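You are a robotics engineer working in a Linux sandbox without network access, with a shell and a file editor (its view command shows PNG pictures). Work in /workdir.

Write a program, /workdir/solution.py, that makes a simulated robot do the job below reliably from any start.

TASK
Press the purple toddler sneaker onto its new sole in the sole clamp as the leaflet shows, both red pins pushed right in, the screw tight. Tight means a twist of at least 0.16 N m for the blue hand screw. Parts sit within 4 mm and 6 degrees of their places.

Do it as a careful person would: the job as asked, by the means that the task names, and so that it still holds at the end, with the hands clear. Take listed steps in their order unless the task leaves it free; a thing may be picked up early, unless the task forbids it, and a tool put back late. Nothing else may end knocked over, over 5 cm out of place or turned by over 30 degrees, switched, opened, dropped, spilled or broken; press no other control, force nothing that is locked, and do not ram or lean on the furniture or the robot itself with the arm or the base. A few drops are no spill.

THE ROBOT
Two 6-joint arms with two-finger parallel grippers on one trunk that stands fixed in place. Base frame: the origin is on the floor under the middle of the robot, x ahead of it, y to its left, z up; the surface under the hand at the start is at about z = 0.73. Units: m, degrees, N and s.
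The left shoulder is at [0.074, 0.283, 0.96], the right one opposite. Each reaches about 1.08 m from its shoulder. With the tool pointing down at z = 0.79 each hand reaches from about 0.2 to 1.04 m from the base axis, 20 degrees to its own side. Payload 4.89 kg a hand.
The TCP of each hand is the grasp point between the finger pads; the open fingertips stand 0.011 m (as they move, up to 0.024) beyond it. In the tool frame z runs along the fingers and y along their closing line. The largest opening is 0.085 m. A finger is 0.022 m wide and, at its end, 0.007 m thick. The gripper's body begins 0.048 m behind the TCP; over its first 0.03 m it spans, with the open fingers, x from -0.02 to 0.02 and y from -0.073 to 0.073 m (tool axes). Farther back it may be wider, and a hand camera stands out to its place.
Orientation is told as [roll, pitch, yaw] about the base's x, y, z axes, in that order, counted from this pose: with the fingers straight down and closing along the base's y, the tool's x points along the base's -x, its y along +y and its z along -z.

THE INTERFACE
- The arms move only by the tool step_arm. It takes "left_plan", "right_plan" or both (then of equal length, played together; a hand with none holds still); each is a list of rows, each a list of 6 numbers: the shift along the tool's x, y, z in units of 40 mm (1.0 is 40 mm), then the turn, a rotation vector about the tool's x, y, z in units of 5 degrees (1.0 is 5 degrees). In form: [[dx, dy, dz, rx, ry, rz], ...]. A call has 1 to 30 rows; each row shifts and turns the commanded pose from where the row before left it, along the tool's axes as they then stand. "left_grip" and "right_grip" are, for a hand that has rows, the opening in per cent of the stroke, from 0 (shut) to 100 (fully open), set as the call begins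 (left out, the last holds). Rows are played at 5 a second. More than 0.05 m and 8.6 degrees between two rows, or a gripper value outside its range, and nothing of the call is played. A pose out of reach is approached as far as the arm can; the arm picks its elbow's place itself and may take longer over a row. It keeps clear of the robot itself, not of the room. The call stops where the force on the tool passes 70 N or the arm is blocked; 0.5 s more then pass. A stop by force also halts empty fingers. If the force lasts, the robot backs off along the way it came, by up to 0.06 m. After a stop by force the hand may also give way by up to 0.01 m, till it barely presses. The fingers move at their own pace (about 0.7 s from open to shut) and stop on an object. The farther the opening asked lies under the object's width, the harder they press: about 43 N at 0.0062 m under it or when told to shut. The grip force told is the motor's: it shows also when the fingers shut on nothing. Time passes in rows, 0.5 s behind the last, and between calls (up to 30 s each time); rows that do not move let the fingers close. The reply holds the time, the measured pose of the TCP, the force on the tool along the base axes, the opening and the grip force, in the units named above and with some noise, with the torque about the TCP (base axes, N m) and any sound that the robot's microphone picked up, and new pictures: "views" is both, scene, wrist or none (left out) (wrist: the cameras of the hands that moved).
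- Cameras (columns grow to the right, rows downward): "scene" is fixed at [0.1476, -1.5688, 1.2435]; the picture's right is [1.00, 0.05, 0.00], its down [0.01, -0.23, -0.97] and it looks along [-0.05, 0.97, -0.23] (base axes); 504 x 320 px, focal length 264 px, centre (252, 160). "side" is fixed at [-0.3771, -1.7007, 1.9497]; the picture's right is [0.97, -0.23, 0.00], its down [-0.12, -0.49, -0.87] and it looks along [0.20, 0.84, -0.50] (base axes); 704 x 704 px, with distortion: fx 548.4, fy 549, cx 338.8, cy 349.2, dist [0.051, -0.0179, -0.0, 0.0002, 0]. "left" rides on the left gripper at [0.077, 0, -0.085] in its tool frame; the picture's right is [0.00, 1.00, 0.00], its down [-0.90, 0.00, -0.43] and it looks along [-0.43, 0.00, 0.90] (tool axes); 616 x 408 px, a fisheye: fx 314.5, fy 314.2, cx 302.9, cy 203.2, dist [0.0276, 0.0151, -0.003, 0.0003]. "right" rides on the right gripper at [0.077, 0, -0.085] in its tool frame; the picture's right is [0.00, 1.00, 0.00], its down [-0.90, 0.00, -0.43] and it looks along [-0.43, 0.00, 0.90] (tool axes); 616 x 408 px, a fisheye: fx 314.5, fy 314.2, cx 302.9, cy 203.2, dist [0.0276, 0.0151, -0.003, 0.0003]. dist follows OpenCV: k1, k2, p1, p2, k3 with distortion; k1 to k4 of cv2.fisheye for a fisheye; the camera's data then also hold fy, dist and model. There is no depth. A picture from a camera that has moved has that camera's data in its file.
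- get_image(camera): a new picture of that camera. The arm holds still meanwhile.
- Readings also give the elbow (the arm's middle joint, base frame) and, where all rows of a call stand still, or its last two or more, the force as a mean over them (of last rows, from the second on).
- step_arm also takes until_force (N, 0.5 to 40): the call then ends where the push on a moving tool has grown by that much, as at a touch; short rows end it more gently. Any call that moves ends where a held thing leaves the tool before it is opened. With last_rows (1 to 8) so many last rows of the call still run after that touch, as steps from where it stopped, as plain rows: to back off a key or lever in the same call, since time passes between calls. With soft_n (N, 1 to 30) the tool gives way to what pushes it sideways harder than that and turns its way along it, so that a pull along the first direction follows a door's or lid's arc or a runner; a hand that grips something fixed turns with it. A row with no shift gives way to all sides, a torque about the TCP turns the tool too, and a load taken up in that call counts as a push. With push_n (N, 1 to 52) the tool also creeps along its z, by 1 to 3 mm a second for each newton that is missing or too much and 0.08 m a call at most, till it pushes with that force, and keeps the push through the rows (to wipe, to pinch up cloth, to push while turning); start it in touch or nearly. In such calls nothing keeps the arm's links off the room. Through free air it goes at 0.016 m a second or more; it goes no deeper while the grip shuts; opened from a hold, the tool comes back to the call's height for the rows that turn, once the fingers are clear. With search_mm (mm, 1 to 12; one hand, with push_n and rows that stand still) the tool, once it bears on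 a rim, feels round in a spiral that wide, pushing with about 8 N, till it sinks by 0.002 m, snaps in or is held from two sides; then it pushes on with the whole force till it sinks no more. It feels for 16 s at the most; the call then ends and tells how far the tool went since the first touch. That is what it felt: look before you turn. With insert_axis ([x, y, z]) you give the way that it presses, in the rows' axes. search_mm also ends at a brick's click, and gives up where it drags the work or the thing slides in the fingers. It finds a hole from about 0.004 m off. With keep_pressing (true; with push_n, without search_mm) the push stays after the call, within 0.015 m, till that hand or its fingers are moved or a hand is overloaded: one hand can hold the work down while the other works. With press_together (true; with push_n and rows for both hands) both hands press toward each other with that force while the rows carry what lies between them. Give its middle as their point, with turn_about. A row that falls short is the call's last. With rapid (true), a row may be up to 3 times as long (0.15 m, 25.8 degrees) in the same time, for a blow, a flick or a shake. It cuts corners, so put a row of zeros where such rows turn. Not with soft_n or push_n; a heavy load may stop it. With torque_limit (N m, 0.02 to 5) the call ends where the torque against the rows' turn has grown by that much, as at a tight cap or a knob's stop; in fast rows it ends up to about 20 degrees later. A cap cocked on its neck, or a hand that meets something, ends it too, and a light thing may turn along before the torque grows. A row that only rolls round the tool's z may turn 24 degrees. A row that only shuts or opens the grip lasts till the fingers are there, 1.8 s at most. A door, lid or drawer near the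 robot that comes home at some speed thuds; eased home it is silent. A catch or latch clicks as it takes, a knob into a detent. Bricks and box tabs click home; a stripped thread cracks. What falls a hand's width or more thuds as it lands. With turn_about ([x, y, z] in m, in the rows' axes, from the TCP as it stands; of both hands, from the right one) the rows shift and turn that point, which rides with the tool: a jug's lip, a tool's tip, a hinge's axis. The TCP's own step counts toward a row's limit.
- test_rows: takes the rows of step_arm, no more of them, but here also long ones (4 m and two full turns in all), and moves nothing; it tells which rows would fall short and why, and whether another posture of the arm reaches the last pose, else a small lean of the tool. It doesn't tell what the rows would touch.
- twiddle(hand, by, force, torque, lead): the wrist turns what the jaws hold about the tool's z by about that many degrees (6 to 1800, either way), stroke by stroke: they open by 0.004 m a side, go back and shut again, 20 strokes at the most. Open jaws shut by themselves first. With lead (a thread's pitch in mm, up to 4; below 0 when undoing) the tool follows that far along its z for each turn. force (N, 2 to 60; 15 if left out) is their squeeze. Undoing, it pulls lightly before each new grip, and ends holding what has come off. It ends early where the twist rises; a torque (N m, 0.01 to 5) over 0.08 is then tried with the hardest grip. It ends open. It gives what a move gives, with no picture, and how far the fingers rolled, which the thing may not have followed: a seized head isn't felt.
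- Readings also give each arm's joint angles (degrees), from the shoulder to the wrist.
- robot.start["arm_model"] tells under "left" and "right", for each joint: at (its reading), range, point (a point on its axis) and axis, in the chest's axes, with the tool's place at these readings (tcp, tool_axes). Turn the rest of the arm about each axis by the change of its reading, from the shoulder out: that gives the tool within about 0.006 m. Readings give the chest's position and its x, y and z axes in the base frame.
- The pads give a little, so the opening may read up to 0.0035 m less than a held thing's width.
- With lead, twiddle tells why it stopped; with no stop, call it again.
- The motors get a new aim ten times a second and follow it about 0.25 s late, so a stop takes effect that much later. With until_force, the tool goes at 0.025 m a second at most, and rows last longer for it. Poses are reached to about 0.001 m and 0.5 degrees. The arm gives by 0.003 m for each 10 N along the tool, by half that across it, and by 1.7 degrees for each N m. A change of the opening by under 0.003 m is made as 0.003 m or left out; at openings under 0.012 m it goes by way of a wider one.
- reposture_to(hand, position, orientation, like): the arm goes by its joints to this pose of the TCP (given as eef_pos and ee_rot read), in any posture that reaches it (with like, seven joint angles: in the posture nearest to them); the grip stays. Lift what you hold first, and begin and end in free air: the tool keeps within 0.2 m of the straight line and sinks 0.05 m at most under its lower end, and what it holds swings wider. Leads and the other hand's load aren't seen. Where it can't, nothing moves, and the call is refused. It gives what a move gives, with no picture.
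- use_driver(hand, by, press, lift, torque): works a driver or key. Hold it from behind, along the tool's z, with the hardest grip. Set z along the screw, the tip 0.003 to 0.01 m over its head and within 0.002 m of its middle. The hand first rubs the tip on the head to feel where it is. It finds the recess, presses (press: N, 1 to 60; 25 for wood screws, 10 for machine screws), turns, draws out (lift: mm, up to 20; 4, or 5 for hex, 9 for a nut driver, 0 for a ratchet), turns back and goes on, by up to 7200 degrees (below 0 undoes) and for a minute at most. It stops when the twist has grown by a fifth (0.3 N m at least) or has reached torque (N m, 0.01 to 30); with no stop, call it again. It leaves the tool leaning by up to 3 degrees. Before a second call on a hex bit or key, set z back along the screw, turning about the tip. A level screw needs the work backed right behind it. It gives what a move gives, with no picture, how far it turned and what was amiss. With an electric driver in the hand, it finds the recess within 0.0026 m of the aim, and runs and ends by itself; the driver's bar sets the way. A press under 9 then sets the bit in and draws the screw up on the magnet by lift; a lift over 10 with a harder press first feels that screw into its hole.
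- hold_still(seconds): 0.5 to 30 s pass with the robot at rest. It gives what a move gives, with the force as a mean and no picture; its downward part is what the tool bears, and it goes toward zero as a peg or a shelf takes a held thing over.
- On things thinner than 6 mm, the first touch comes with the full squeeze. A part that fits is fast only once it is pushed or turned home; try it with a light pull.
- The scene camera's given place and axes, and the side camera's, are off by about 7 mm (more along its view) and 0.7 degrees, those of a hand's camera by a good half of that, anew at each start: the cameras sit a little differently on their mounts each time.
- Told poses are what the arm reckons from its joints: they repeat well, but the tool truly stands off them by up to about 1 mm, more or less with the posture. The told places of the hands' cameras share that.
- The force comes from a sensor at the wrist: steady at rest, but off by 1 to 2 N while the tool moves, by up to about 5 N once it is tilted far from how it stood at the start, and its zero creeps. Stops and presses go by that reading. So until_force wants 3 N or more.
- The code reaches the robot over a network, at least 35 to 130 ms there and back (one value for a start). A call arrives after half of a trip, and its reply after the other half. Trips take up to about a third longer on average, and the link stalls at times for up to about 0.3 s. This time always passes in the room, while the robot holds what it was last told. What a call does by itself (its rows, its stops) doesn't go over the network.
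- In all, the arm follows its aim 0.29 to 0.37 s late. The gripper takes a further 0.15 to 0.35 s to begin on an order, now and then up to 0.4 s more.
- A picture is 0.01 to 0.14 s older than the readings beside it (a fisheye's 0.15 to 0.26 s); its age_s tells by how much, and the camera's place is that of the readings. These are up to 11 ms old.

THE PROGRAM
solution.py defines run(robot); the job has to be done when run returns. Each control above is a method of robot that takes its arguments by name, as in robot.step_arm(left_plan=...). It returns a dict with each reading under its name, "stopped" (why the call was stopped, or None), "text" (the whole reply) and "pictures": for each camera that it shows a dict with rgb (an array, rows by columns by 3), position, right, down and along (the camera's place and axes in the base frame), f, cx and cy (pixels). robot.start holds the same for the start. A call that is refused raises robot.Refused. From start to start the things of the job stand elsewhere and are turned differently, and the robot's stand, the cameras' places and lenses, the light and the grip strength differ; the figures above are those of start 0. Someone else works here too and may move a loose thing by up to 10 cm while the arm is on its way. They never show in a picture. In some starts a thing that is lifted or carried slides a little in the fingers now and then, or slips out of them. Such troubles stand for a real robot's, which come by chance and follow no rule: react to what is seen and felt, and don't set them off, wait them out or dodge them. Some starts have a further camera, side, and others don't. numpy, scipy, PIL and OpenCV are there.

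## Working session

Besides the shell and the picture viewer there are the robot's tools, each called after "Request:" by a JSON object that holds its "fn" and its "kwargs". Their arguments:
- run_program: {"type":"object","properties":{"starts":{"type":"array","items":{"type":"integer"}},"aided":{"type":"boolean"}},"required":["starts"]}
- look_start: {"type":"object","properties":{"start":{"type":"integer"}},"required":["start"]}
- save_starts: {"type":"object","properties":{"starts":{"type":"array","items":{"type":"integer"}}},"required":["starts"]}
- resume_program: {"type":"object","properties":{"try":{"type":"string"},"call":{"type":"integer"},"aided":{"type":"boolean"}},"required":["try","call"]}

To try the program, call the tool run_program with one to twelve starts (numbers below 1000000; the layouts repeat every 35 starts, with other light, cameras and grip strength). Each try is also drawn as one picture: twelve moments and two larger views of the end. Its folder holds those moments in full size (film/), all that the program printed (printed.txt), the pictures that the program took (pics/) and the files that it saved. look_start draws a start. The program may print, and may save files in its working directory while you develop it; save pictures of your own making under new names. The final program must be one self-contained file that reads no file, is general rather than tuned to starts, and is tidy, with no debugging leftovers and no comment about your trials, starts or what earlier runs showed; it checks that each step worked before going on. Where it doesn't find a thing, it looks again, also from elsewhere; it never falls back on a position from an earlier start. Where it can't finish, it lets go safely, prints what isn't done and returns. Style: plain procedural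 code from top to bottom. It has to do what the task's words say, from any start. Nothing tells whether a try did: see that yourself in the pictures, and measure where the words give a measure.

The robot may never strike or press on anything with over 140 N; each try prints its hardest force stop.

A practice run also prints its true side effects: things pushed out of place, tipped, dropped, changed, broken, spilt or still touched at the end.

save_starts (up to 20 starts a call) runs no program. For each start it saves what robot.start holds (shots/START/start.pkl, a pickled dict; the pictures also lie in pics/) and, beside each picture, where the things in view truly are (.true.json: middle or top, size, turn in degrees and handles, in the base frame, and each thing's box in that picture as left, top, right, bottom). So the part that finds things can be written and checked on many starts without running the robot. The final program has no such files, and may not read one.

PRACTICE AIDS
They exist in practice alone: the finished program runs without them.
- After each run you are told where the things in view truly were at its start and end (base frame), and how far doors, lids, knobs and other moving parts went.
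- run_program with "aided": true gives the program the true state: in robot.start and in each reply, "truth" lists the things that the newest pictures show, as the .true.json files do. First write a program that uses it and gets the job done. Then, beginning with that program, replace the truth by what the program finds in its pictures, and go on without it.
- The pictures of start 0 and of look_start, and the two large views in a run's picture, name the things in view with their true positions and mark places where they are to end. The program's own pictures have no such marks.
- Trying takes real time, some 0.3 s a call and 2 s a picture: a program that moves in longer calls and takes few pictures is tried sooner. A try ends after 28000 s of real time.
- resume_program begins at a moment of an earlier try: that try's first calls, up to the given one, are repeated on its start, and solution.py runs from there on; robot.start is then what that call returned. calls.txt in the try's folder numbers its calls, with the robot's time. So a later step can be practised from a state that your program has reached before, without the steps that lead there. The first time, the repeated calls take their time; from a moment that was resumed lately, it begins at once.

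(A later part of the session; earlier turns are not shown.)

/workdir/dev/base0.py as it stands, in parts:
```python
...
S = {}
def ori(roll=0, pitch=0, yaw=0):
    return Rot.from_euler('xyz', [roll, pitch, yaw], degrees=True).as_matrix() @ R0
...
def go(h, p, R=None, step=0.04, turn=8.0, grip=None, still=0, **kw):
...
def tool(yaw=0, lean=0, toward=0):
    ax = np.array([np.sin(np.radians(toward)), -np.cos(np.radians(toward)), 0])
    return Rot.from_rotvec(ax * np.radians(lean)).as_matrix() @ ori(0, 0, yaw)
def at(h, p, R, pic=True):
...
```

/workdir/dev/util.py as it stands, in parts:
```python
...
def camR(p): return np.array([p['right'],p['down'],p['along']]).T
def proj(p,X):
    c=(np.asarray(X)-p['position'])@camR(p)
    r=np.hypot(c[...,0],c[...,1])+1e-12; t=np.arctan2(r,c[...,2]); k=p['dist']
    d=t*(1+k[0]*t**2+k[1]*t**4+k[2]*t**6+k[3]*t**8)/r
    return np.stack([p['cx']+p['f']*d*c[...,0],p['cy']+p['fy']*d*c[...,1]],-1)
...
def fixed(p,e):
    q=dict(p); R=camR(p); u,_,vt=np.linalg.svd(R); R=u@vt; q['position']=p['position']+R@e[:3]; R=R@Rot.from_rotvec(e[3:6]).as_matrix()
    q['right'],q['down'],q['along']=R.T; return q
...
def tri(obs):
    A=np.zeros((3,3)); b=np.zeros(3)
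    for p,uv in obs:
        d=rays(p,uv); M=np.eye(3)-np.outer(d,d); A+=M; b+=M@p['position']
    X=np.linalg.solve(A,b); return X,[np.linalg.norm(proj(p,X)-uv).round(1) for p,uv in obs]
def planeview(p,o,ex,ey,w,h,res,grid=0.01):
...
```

View /workdir/v/a.png

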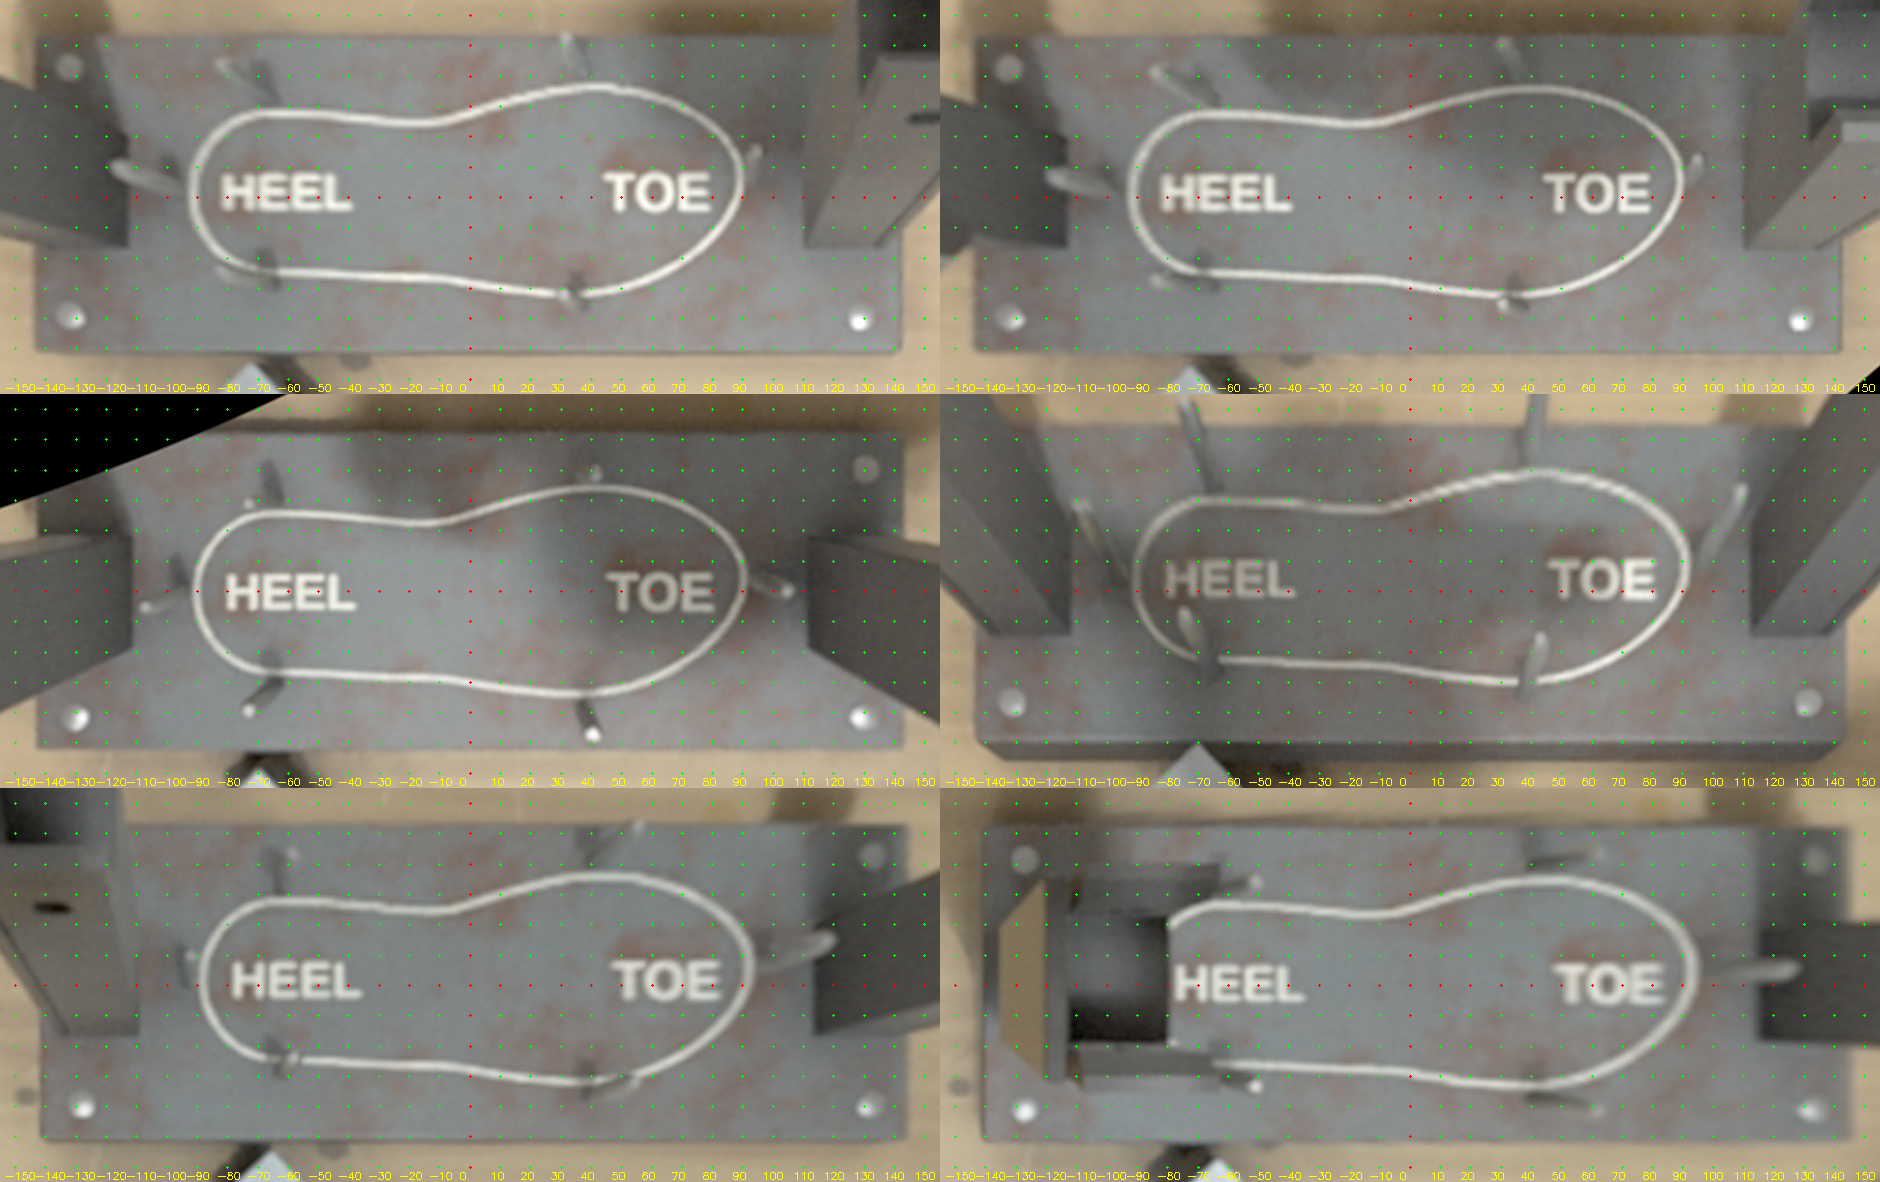

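```bash
cd /workdir/dev; python3 - <<'E'
from util import *
Q=pickle.load(open('Q3.pkl','rb'))
def br(im): return np.clip(im.astype(float)*1.6,0,255).astype(np.uint8)
ims=[br(planeview(Q[i],[0.8425,y,0.86],[0,-1,0],[0,0,1],0.06,0.08,0.0002,0.005)) for i,y in ((31,-0.14),(30,-0.14),(29,-0.14),(32,0.10),(30,0.10),(29,0.10))]
ims+=[br(planeview(Q[i],[0.86,y,z],[0,-1,0],[1,0,0],0.06,0.08,0.0002,0.005)) for i,y,z in ((25,-0.14,0.87),(27,-0.14,0.87),(24,-0.14,0.87),(26,-0.14,0.87),(53,0.10,0.87),(54,0.10,0.87))]
A=np.vstack([np.hstack(ims[k:k+6]) for k in (0,6)])
m=np.median([planeview(Q[i],[0.86,-0.02,0.7467],[0,-1,0],[1,0,0],0.3,0.11,0.3/1805) for i in (24,26,28,29,52)],0).astype(np.uint8)
cv2.imwrite('../v/a.png',np.vstack([A,m[:,:A.shape[1]]]))
E
```

```text
(no output)
```

View /workdir/v/a.png

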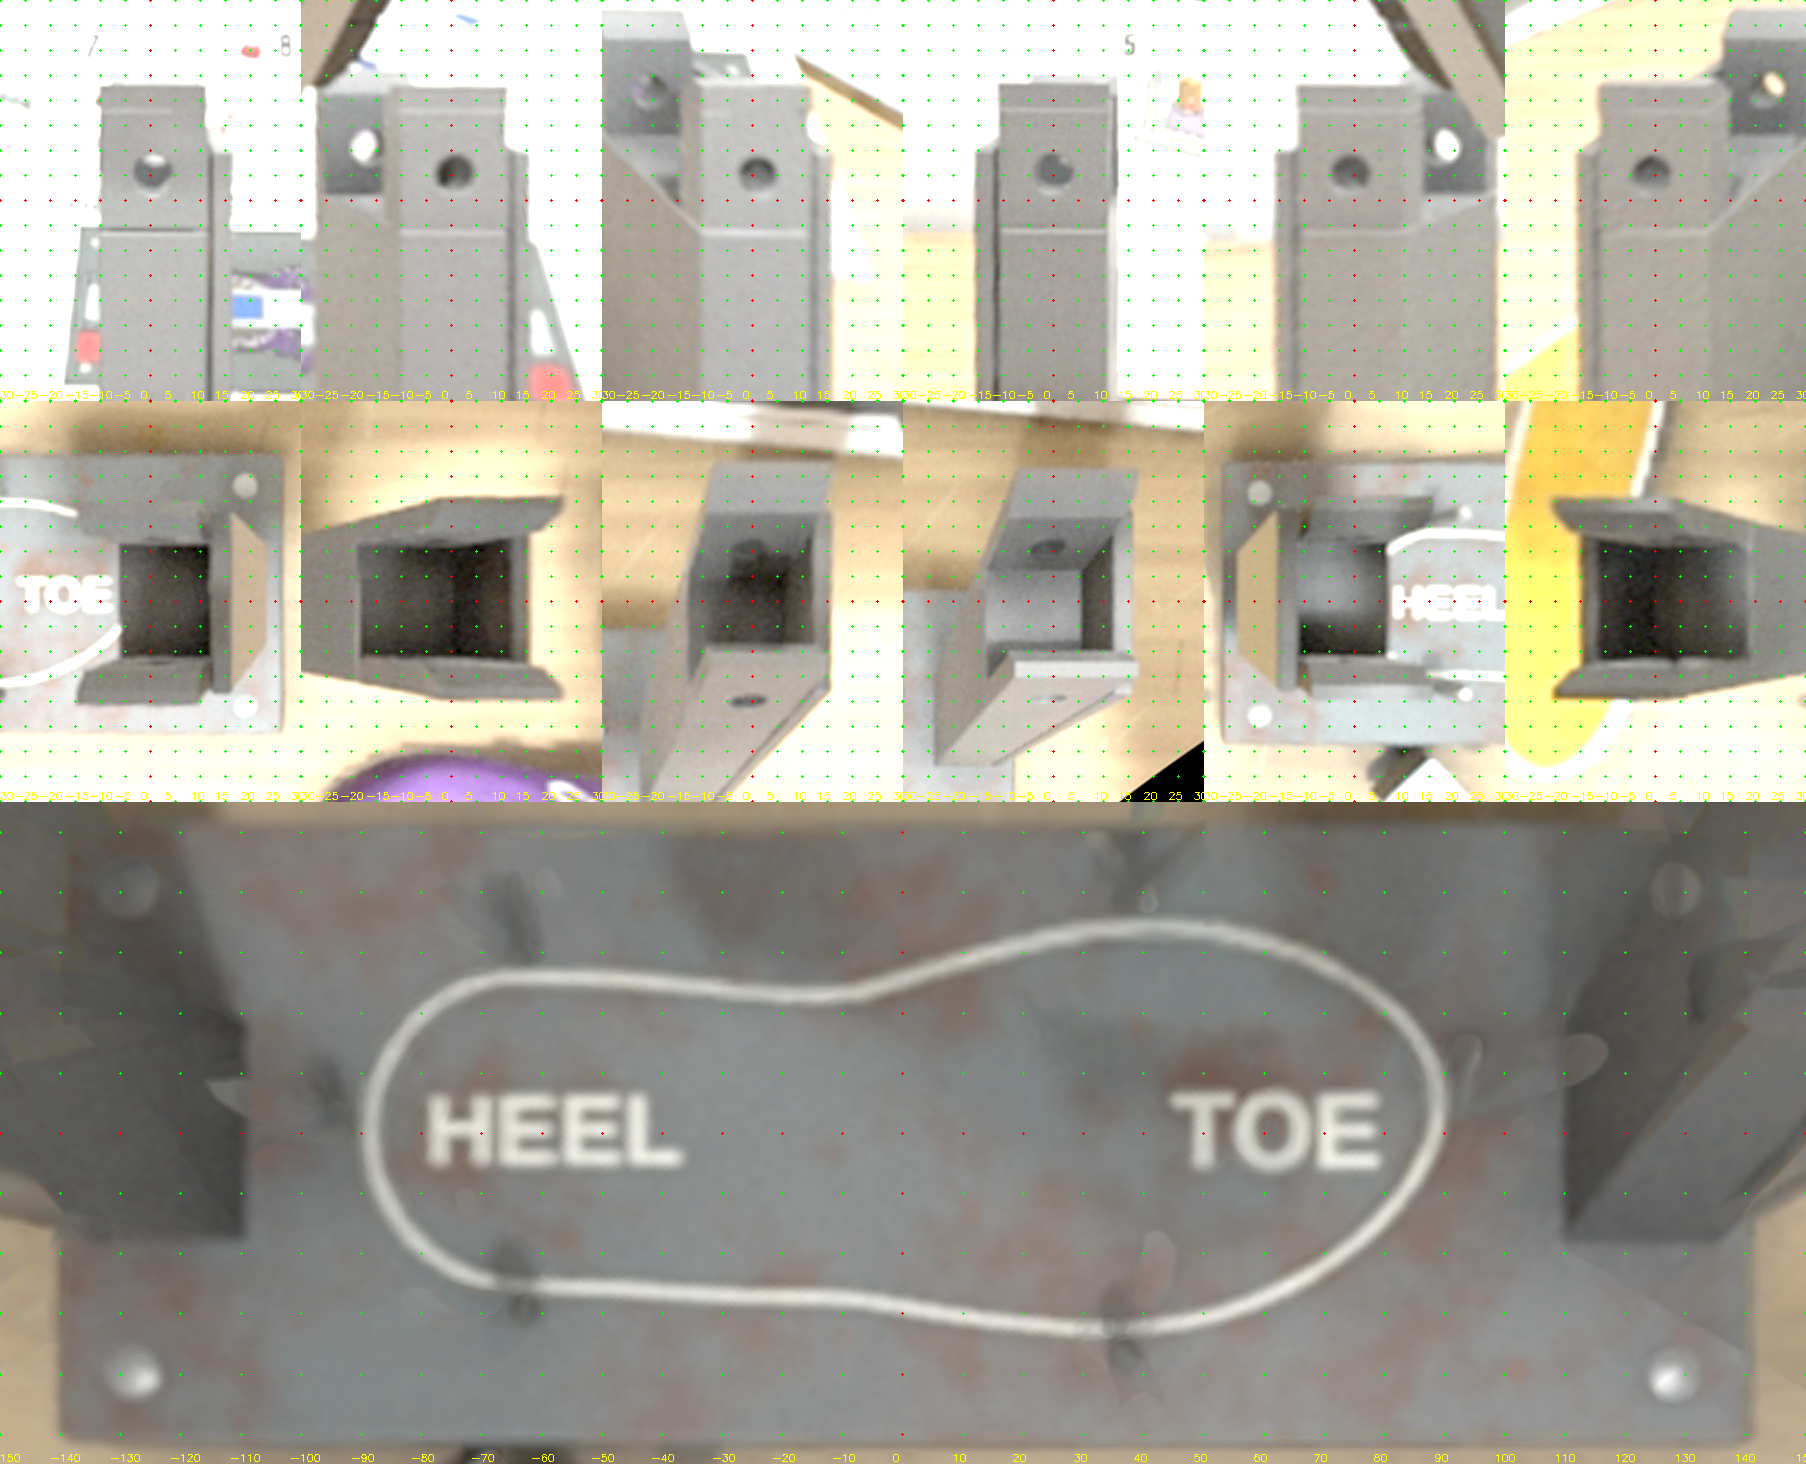

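```bash
cd /workdir/dev; cat >> util.py <<'E'
def axes(yaw):
    a=np.radians(yaw); return np.array([np.cos(a),np.sin(a),0]),np.array([-np.sin(a),np.cos(a),0])
def sheet(ims,fn,W=1900):
    rows=[[]];w=0
    for i in ims:
        if w+i.shape[1]>W and rows[-1]: rows.append([]); w=0
        rows[-1].append(i); w+=i.shape[1]
    W=max(sum(i.shape[1] for i in r) for r in rows)
    out=[]
    for r in rows:
        M=np.zeros((max(i.shape[0] for i in r),W,3),np.uint8); x=0
        for i in r: M[:i.shape[0],x:x+i.shape[1]]=i if i.ndim==3 else i[...,None]; x+=i.shape[1]
        out.append(M)
    cv2.imwrite(fn,np.vstack(out))
E
python3 - <<'E'
from util import *
Q=pickle.load(open('Q3.pkl','rb'))
ims=[]
ex,ey=axes(-169-90)
for i in (7,8,9): ims.append(planeview(Q[i],[0.854,-0.412,0.742],ex,ey,0.1,0.07,0.0002,0.005))
ex,ey=axes(-137)
ims.append(planeview(Q[22],np.array([0.701,-0.034,0.742])+0.12*ex-0.011*ey,ex,[0,0,1],0.06,0.07,0.0002,0.005))
for i in (20,21): ims.append(planeview(Q[i],[0.701,-0.034,0.754],ex,ey,0.28,0.05,0.0003))
for i in (20,21): ims.append(planeview(Q[i],[0.701,-0.034,0.761],ex,ey,0.28,0.04,0.0003))
ex,ey=axes(-50)
for i in (48,49,50): ims.append(planeview(Q[i],[0.662,0.188,0.739],ex,ey,0.08,0.05,0.0002,0.005))
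ims.append(planeview(Q[49],[0.662,0.188,0.748],ex,ey,0.08,0.05,0.0002,0.005))
ex,ey=axes(-164)
for i in (15,16,19): ims.append(planeview(Q[i],[0.656,-0.277,0.80],ex,ey,0.07,0.05,0.0002,0.005))
X,e=tri([(Q[10],[319,235]),(Q[9],[238,369]),(Q[12],[101,61]),(Q[2],[169,134])]); print(X,e)
ex,ey=axes(-90)
for i in (10,9): ims.append(planeview(Q[i],X,ex,ey,0.08,0.06,0.0002,0.005))
ex,ey=axes(-176)
ims.append(planeview(Q[44],[0.744,0.345,0.74],ex,ey,0.19,0.08,0.00021))
ex,ey=axes(170)
ims.append(planeview(Q[46],[0.885,0.213,0.74],ex,ey,0.19,0.08,0.00021))
sheet(ims,'../v/a.png')
print('peg',tri([(Q[28],proj(Q[28],[0.86-0.0475,-0.02-0.0405,0.742])),(Q[29],proj(Q[29],[0.86-0.016,-0.02-0.043,0.742])),(Q[53],proj(Q[53],[0.86-0.0415,-0.02-0.062,0.742]))]))
E
```

```text
[ 0.89026503 -0.32480696  0.77335186] [np.float64(0.7), np.float64(0.3), np.float64(0.5), np.float64(0.2)]
peg (array([ 0.82310857, -0.05703719,  0.77407031]), [np.float64(0.2), np.float64(0.1), np.float64(0.1)])
```

View /workdir/v/a.png

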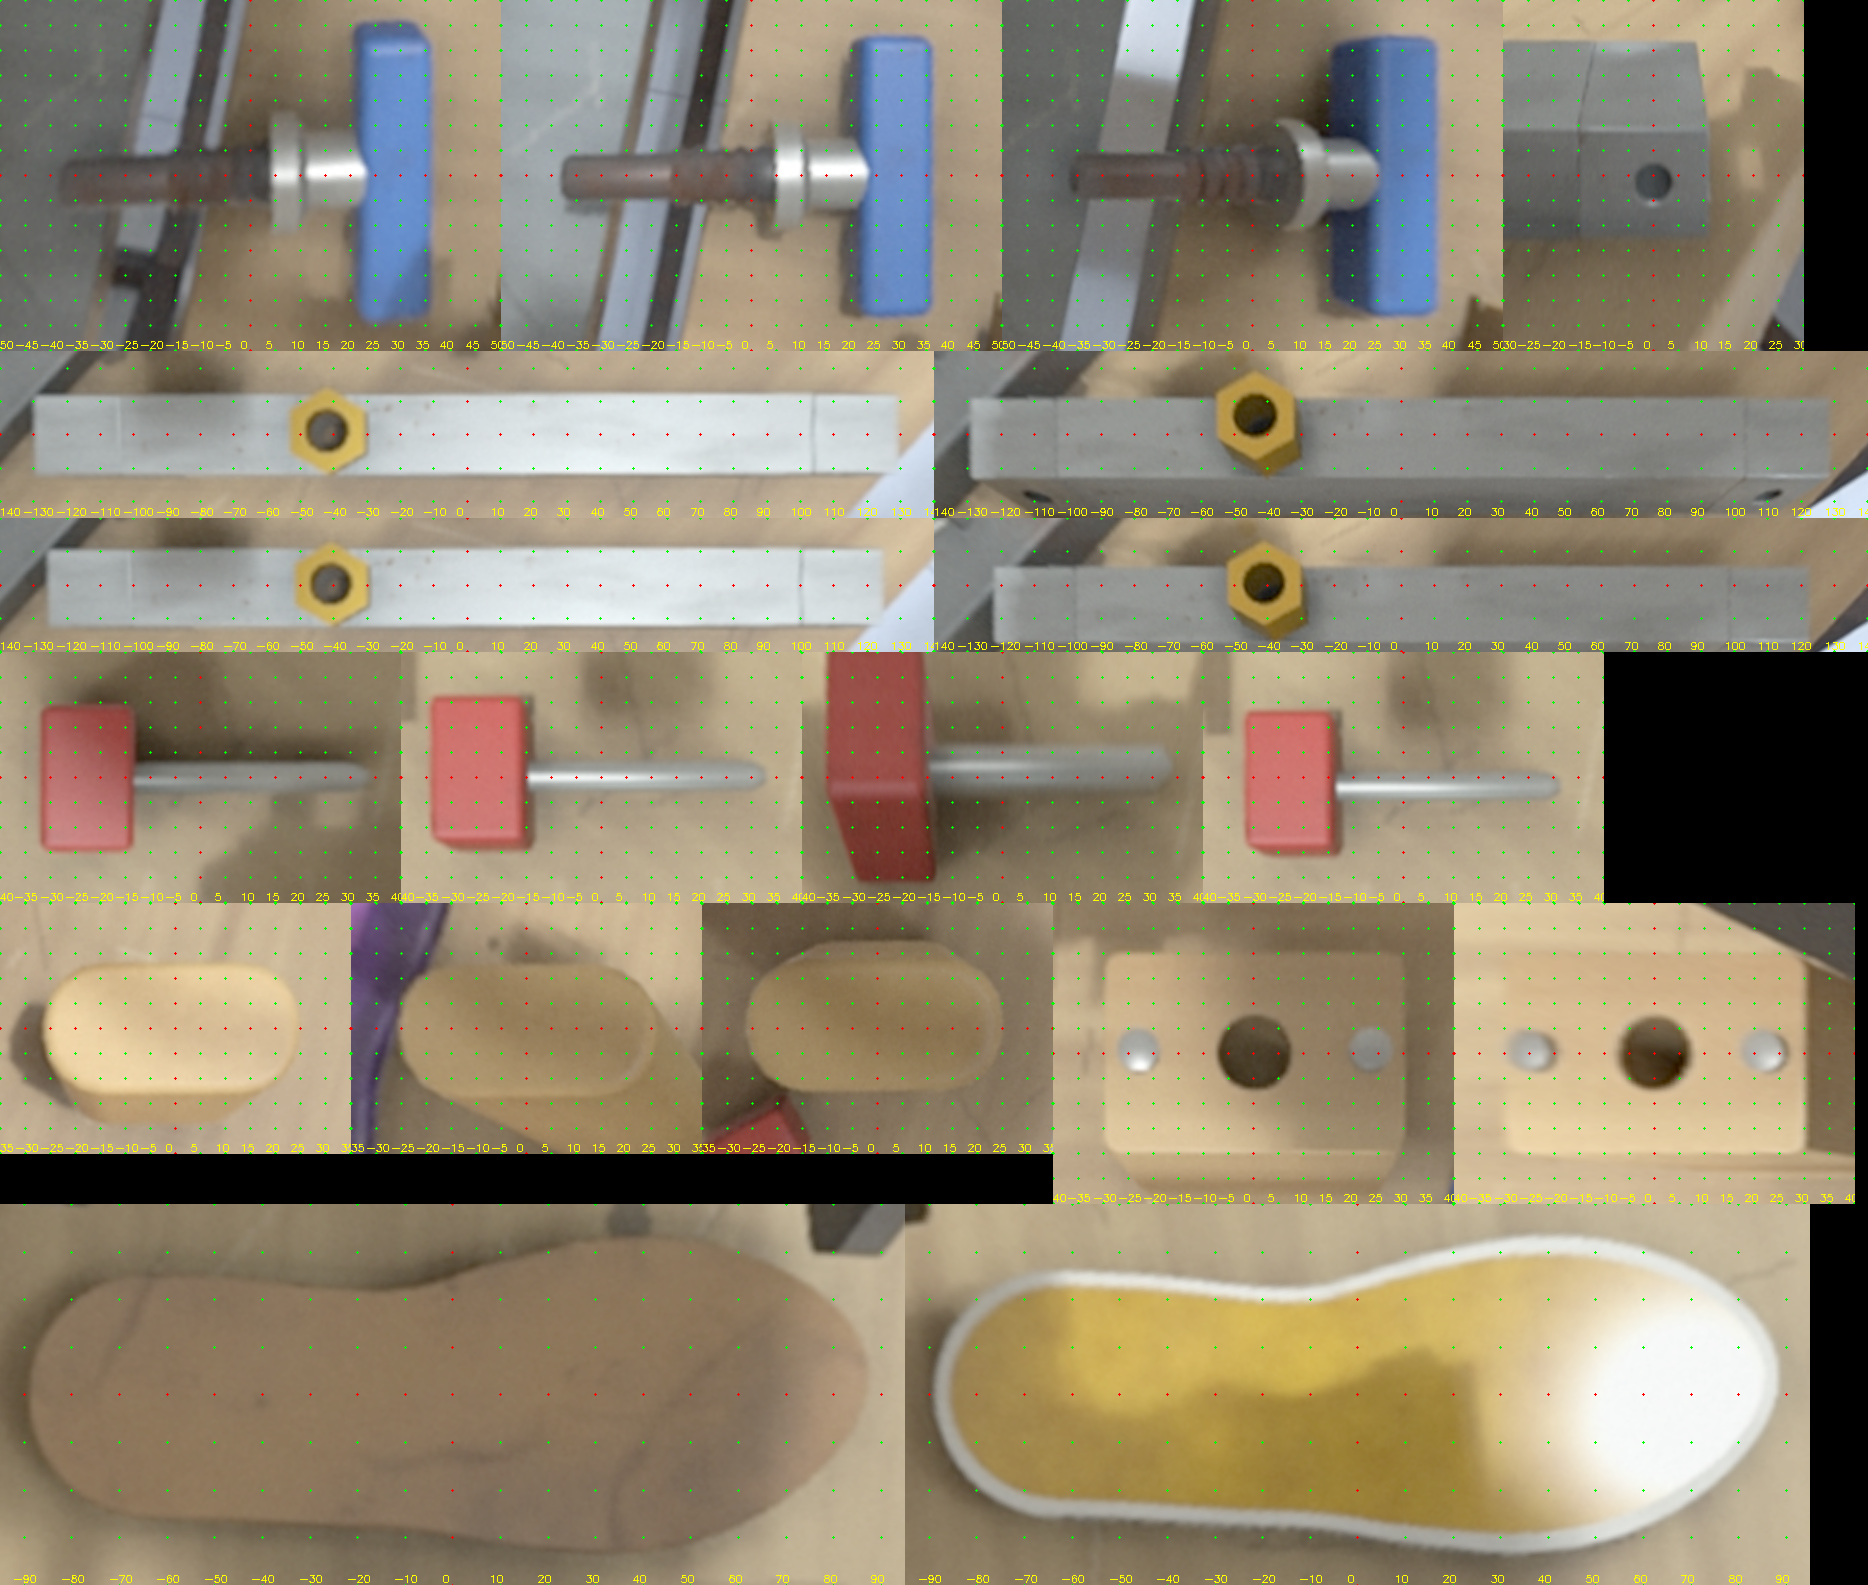

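```bash
cd /workdir; cat > dev/m.py <<'E'
def run(robot):
    S['robot'] = robot; S['r'] = robot.start
    at('left', [0.6, 0.3, 1.05], tool(-45,30,-45), False)
    at('left', [0.60, 0.09, 1.03], tool(-45,62,-45), False)
    out=[]
    for yaw,g,z in ((45,100,0.98),(45,0,1.03),(-45,100,1.0),(135,100,1.03),(135,70,1.03),(135,35,1.03),(135,0,1.03),(-135,0,0.93)):
        r=go('right',[0.72,-0.03,z],tool(yaw),grip=g,still=5)
        out.append((r,robot.get_image(camera='left')['pictures']['left'],robot.get_image(camera='right')['pictures']['right']))
    pickle.dump(out, open('log.pkl', 'wb'))
    for k in range(6):
        r=robot.step_arm(right_plan=[[0]*6]); print(r['right_eef_pos'],r['right_ee_rot'],r['right_joint angles'],r['right_ft_force'])
    for k in range(10):
        r=robot.step_arm(right_plan=[[0,0,0.005,0,0,0]]); print(r['right_eef_pos'],r['right_ee_rot'],r['right_ft_force'])
    r=robot.step_arm(right_plan=[[0]*6]*3,views='wrist'); print({k:v for k,v in r.items() if k not in ('pictures','truth')})
    r=robot.hold_still(seconds=0.5); print({k:v for k,v in r.items() if k not in ('pictures','truth')})
E
cat dev/base0.py dev/m.py > solution.py
```

```text
(no output)
```

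Request:
{"fn": "run_program", "kwargs": {"starts": [3]}}

```text
start 3: the program ran to its end; ended at 48 s after 44 calls; force stops 0; side effects: none; picture: runs/005_start3/film.png
truly, at the start (base frame, m): shaped foam pad middle [0.744, 0.345, 0.735], turned -176.0 degrees; small white sole middle [0.885, 0.213, 0.735], turned 170.0 degrees; purple toddler sneaker middle [0.767, -0.262, 0.758], turned 86.0 degrees; wooden pressing block middle [0.656, -0.277, 0.765], turned -164.0 degrees; cross beam middle [0.701, -0.034, 0.745], turned -137.0 degrees; red lock pin middle [0.662, 0.188, 0.739], turned -140.0 degrees; red lock pin middle [0.662, -0.205, 0.739], turned 45.0 degrees; blue hand screw middle [0.854, -0.412, 0.742], turned -169.0 degrees; small polishing brush middle [0.74, 0.465, 0.741], turned 0.0 degrees; left cream footbed middle [0.875, -0.51, 0.734], turned 0.0 degrees; blue kit box right front ear middle [0.702, 0.581, 0.731], turned to -0.0 degrees (shut 90.0, open 0.0)
truly, at the end (base frame, m): shaped foam pad middle [0.744, 0.345, 0.735], turned -176.0 degrees; small white sole middle [0.885, 0.213, 0.735], turned 170.0 degrees; purple toddler sneaker middle [0.767, -0.262, 0.758], turned 86.0 degrees; wooden pressing block middle [0.656, -0.277, 0.765], turned -164.0 degrees; cross beam middle [0.701, -0.034, 0.745], turned -137.0 degrees; red lock pin middle [0.662, 0.188, 0.739], turned -140.0 degrees; red lock pin middle [0.662, -0.205, 0.739], turned 45.0 degrees; blue hand screw middle [0.854, -0.412, 0.742], turned -169.0 degrees; press leaflet middle [1.093, -0.098, 0.863], turned -95.0 degrees
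truly, parts that move: blue kit box right front ear turns from 90 (shut) to 0 (open) degrees: -0 at the start, -0 to -0 on the way, -0 at the end
301], 'left_ee_rot': [0.2, -61.9, -45.2], 'left_ft_force': [0.2, 4.1, 0.6], 'left_mean force': [0.12, 4.18, 0.54], 'left_ft_torque': [-0.28, 0.02, -0.4], 'left_gripper_width': 0.0852, 'left_finger_force': 0.1, 'left_joint angles': [6.5, 14.8, 0.0, 127.4, 197.9, 56.7, -20.6], 'left_elbow': [0.167, 0.4011, 1.3708], 'right_eef_pos': [0.7186, -0.0285, 0.9594], 'right_ee_rot': [0.1, 0.1, -163.8], 'right_ft_force': [-0.2, 0.0, 0.0], 'right_mean force': [-0.08, 0.31, 0.2], 'right_ft_torque': [0.02, -0.04, 0.01], 'right_gripper_width': 0.0, 'right_finger_force': 20.5, 'right_joint angles': [20.7, 39.7, 0.0, 62.9, 102.7, 90.1, -175.5], 'right_elbow': [0.3109, -0.3179, 1.2869], "right joints allow a turn about the tool's z of": [350.0, 0.0], 'chest position': [-0.0, -0.0002, 0.96], 'chest axes': [[1.0, 0.0, 0.0], [0.0, 1.0, 0.0], [0.0, 0.0, 1.0]]}
{'stopped': None, 'text': 'time: 48.3\nleft_eef_pos: [0.5984, 0.09, 1.0301]\nleft_ee_rot: [0.2, -61.9, -45.2]\nleft_ft_force: [0.0, 4.4, 0.4]\nleft_mean force: [0.08, 4.2, 0.54]\nleft_ft_torque: [-0.31, 0.0, -0.42]\nleft_gripper_width: 0.0852\nleft_finger_force: 0.1\nleft_joint angles: [6.5, 14.8, 0.0, 127.4, 197.9, 56.7, -20.6]\nleft_elbow: [0.167, 0.4011, 1.3708]\nright_eef_pos: [0.7186, -0.0285, 0.9594]\nright_ee_rot: [0.1, 0.1, -163.8]\nright_ft_force: [0.0, 0.3, 0.5]\nright_mean force: [-0.1, 0.31, 0.21]\nright_ft_torque: [-0.02, -0.01, 0.01]\nright_gripper_width: 0.0\nright_finger_force: 21.6\nright_joint angles: [20.7, 39.7, 0.0, 62.9, 102.7, 90.1, -175.5]\nright_elbow: [0.3109, -0.3179, 1.2869]\nchest position: [-0.0, -0.0002, 0.96]\nchest axes: [[1.0, 0.0, 0.0], [0.0, 1.0, 0.0], [0.0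, 0.0, 1.0]]', 'time': 48.3, 'left_eef_pos': [0.5984, 0.09, 1.0301], 'left_ee_rot': [0.2, -61.9, -45.2], 'left_ft_force': [0.0, 4.4, 0.4], 'left_mean force': [0.08, 4.2, 0.54], 'left_ft_torque': [-0.31, 0.0, -0.42], 'left_gripper_width': 0.0852, 'left_finger_force': 0.1, 'left_joint angles': [6.5, 14.8, 0.0, 127.4, 197.9, 56.7, -20.6], 'left_elbow': [0.167, 0.4011, 1.3708], 'right_eef_pos': [0.7186, -0.0285, 0.9594], 'right_ee_rot': [0.1, 0.1, -163.8], 'right_ft_force': [0.0, 0.3, 0.5], 'right_mean force': [-0.1, 0.31, 0.21], 'right_ft_torque': [-0.02, -0.01, 0.01], 'right_gripper_width': 0.0, 'right_finger_force': 21.6, 'right_joint angles': [20.7, 39.7, 0.0, 62.9, 102.7, 90.1, -175.5], 'right_elbow': [0.3109, -0.3179, 1.2869], 'chest position': [-0.0, -0.0002, 0.96], 'chest axes': [[1.0, 0.0, 0.0], [0.0, 1.0, 0.0], [0.0, 0.0, 1.0]]}
```

```bash
cd /workdir/dev; cat ../runs/005_start3/printed.txt | cut -c1-2600; python3 - <<'E'
from util import *
exec(open('base0.py').read())
L=pickle.load(open('../runs/005_start3/log.pkl','rb'))
eL=np.array([-1.74,1.8,6.67,-6.0,-6.0,0])/1000
ims=[]
for k,(r,pl,pr) in enumerate(L):
    R=ori(*r['right_ee_rot']); p=np.array(r['right_eef_pos']); print(r['right_gripper_width'],(R.T@(pr['position']-p)).round(4),(R.T@camR(pr)).round(4).ravel())
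    ex=R[:,0] if k in (0,1,7) else R[:,1]
    ims.append(planeview(fixed(pl,eL),p-R[:,2]*0.1,ex,-R[:,2],0.23,0.3 if k<7 else 0.4,0.0005,0.02))
sheet(ims,'../v/a.png')
E
```

```text
at left [0.6, 0.3, 1.05] [0.6004, 0.3004, 1.05] [0.0, -29.9, -44.7] [-12.7, -2.7, 0.0, 115.9, 130.4, 65.2, -53.6] 2.5
at left [0.6, 0.09, 1.03] [0.5984, 0.0897, 1.03] [0.2, -61.9, -45.2] [6.6, 14.8, 0.0, 127.4, 197.9, 56.8, -20.6] 4.8
[0.7188, -0.0286, 0.9614] [0.1, 0.1, -163.8] [20.7, 39.6, 0.0, 62.7, 102.5, 90.1, -175.5] [0.1, -0.1, 0.1]
[0.7188, -0.0286, 0.9614] [0.1, 0.1, -163.8] [20.7, 39.6, 0.0, 62.7, 102.5, 90.1, -175.5] [-0.1, -0.1, 0.0]
[0.7188, -0.0286, 0.9614] [0.1, 0.1, -163.8] [20.7, 39.6, 0.0, 62.7, 102.5, 90.1, -175.5] [-0.2, -0.3, 0.0]
[0.7188, -0.0286, 0.9613] [0.1, 0.1, -163.8] [20.7, 39.6, 0.0, 62.7, 102.5, 90.1, -175.5] [0.0, -0.1, -0.1]
[0.7188, -0.0286, 0.9614] [0.1, 0.1, -163.8] [20.7, 39.6, 0.0, 62.7, 102.5, 90.1, -175.5] [0.2, -0.1, 0.1]
[0.7188, -0.0286, 0.9614] [0.1, 0.1, -163.8] [20.7, 39.6, 0.0, 62.7, 102.5, 90.1, -175.5] [-0.2, 0.0, 0.2]
[0.7188, -0.0286, 0.9614] [0.1, 0.1, -163.8] [0.4, 0.0, 0.0]
[0.7188, -0.0286, 0.9614] [0.1, 0.1, -163.8] [-0.1, 0.0, 0.3]
[0.7189, -0.0286, 0.9606] [0.1, 0.1, -163.8] [0.0, 0.0, 0.2]
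[0.7189, -0.0286, 0.9607] [0.1, 0.1, -163.8] [0.1, 0.2, 0.8]
[0.7189, -0.0286, 0.9606] [0.1, 0.1, -163.8] [-0.2, -0.1, 0.0]
[0.7189, -0.0286, 0.9606] [0.1, 0.1, -163.8] [0.1, 0.2, 0.4]
[0.7189, -0.0286, 0.9606] [0.1, 0.1, -163.8] [0.1, 0.3, -0.3]
[0.7186, -0.0285, 0.9594] [0.1, 0.1, -163.8] [0.0, 0.1, 0.3]
[0.7186, -0.0285, 0.9594] [0.1, 0.1, -163.8] [-0.2, 0.1, 0.2]
[0.7186, -0.0285, 0.9594] [0.1, 0.1, -163.8] [0.0, 0.3, 0.3]
{'stopped': None, 'text': "time: 47.1\nleft_eef_pos: [0.5983, 0.09, 1.0301]\nleft_ee_rot: [0.2, -61.9, -45.2]\nleft_ft_force: [0.2, 4.1, 0.6]\nleft_mean force: [0.12, 4.18, 0.54]\nleft_ft_torque: [-0.28, 0.02, -0.4]\nleft_gripper_width: 0.0852\nleft_finger_force: 0.1\nleft_joint angles: [6.5, 14.8, 0.0, 127.4, 197.9, 56.7, -20.6]\nleft_elbow: [0.167, 0.4011, 1.3708]\nright_eef_pos: [0.7186, -0.0285, 0.9594]\nright_ee_rot: [0.1, 0.1, -163.8]\nright_ft_force: [-0.2, 0.0, 0.0]\nright_mean force: [-0.08, 0.31, 0.2]\nright_ft_torque: [0.02, -0.04, 0.01]\nright_gripper_width: 0.0\nright_finger_force: 20.5\nright_joint angles: [20.7, 39.7, 0.0, 62.9, 102.7, 90.1, -175.5]\nright_elbow: [0.3109, -0.3179, 1.2869]\nright joints allow a turn about the tool's z of: [350.0, 0.0]\nchest position: [-0.0, -0.0002, 0.96]\nchest axes: [[1.0, 0.0, 0.0], [0.0, 1.0, 0.0], [0.0, 0.0, 1.0]]", 'time': 47.1, 'left_eef_pos': [0.5983, 0.09, 1.0301], 'left_ee_rot': [0.2, -61.9, -45.2], 'left_ft_force': [0.2, 4.1, 0.6], 'left_mean force': [0.12, 4.18, 0.54], 'left_ft_torque': [-0.28, 0.02, -0.4], 'left_gripper_width': 0.0852, 'left_finger_force': 0.1, 'left_joint angles': [6.5, 14.8, 0.0, 127.4, 197.9, 56.7, -20.6], 'left_elbow': [0.167, 0.4011, 1.3708], 'right_eef_pos': [0.7186, -0.0285, 0.9594], 'right_ee_rot': [0.1, 0.1, -163.8], 'right_ft_force': [-0.2, 0.0, 0.0], 'right_mean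 force': [-0.08, 0.31, 0.2], 'right_ft_torque': [0.02, -0.04, 0.01], 'right_gripper_width': 0.0, 'right_finger_force': 20.5, 'right_joint angles': [20.7, 39.7, 0.0, 62.9, 102.7, 90.1, -175.5], 'right_elbow': [0.3109, -0.3179, 1.2869], "right joints allow a turn about the tool's z of": [350.0, 0.0], 'chest position': [-0.0, -0.0002, 0.96], 'chest axes': [[1.0, 0.0, 0.0], [0.0, 1.0, 0.0], [0.0, 0.0, 1.0]]}
{'stopped': None, 'text': 'time: 48.3\nleft_eef_pos: [0.5984, 0.09, 1.0301]\nleft_ee_rot: [0.2, -61.9, -45.2]\nleft_ft_force: [0.0, 4.4, 0.4]\nleft_mean force: [0.08, 4.2, 0.54]\nleft_ft_torque: [-0.31, 0.0, -0.42]\nleft_gripper_width: 0.0852\nleft_finger_force: 0.1\nleft_joint angles: [6.5, 14.8, 0.0, 127.4, 197.9, 56.7, -20.6]\nleft_elbow: [0.167, 0.4011, 1.3708]\nright_eef_pos: [0.7186, -0.0285, 0.9594]\nright_ee_rot: [0.1, 0.1, -163.8]\nright_ft_force: [0.0, 0.3, 0.5]\nright_mean force: [-0.1, 0.31, 0.21]\nright_ft_torque: [-0.02, -0.01, 0.01]\nright_gripper_width: 0.0\nright_finger_force: 21.6\nright_joint angles: [20.7, 39.7, 0.0, 62.9, 102.7, 90.1, -175.5]\nright_elbow: [0.3109, -0.3179, 1.2869]\nchest position: [-0.0, -0.0002, 0.96]\nchest axes: [[1.0, 0.0, 0.0], [0.0, 1.0, 0.0], [0.0, 0.0, 1.0]]', 'time': 48.3, 'left_eef_pos': [0.5984, 0.09, 1.0301], 'left_ee_rot': [0.2, -61.9, -45.2], 'left_ft_force': [0.0, 4.4, 0.4], 'left_mean force': [0.08, 4.2, 0.54], 'left_ft_torque': [-0.31, 0.0, -0.42], 'left_gripper_width': 0.0852, 'left_finger_force': 0.1, 'left_joint angles': [6.5, 14.8, 0.0, 127.4, 197.9, 56.7, -20.6], 'left_elbow': [0.167, 0.4011, 1.3708], 'right_eef_pos': [0.7186, -0.0285, 0.9594], 'right_ee_rot': [0.1, 0.1, -163.8], 'right_ft_force': [0.0, 0.3, 0.5], 'right_mean force': [-0.1, 0.31, 0.21], 'right_ft_torque': [-0.02, -0.01, 0.01], 'right_gripper_width':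 0.0, 'right_finger_force': 21.6, 'right_joint angles': [20.7, 39.7, 0.0, 62.9, 102.7, 90.1, -175.5], 'right_elbow': [0.3109, -0.3179, 1.2869], 'chest position': [-0.0, -0.0002, 0.96], 'chest axes': [[1.0, 0.0, 0.0], [0.0, 1.0, 0.0], [0.0, 0.0, 1.0]]}
0.0852 [ 0.0773  0.001  -0.084 ] [ 3.0000e-04 -9.0200e-01 -4.3180e-01  1.0001e+00 -0.0000e+00  8.0000e-04
 -7.0000e-04 -4.3180e-01  9.0200e-01]
0.0 [ 0.0771  0.0013 -0.0842] [-4.000e-04 -9.020e-01 -4.319e-01  1.000e+00 -3.000e-04 -1.000e-04
 -0.000e+00 -4.320e-01  9.019e-01]
0.0848 [ 0.0771  0.0013 -0.0844] [-4.0000e-04 -9.0290e-01 -4.2980e-01  1.0001e+00 -7.0000e-04  4.0000e-04
 -6.0000e-04 -4.2980e-01  9.0290e-01]
0.0848 [ 0.0772  0.0016 -0.0842] [-1.000e-03 -9.027e-01 -4.301e-01  1.000e+00 -7.000e-04 -1.000e-03
  6.000e-04 -4.301e-01  9.028e-01]
0.06 [ 0.0772  0.0013 -0.0842] [-9.000e-04 -9.025e-01 -4.306e-01  1.000e+00 -2.000e-04 -1.600e-03
  1.400e-03 -4.306e-01  9.026e-01]
0.03 [ 0.0772  0.0011 -0.0842] [-1.000e-03 -9.028e-01 -4.300e-01  1.000e+00 -1.000e-04 -2.200e-03
  1.900e-03 -4.300e-01  9.029e-01]
0.0 [ 0.0772  0.0011 -0.0842] [ 6.000e-04 -9.025e-01 -4.306e-01  1.000e+00  1.000e-03 -1.000e-03
  1.400e-03 -4.306e-01  9.025e-01]
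0.0 [ 0.0772  0.0015 -0.0844] [-2.0000e-04 -9.0340e-01 -4.2870e-01  1.0001e+00 -1.0000e-04 -2.0000e-04
  0.0000e+00 -4.2870e-01  9.0350e-01]
```

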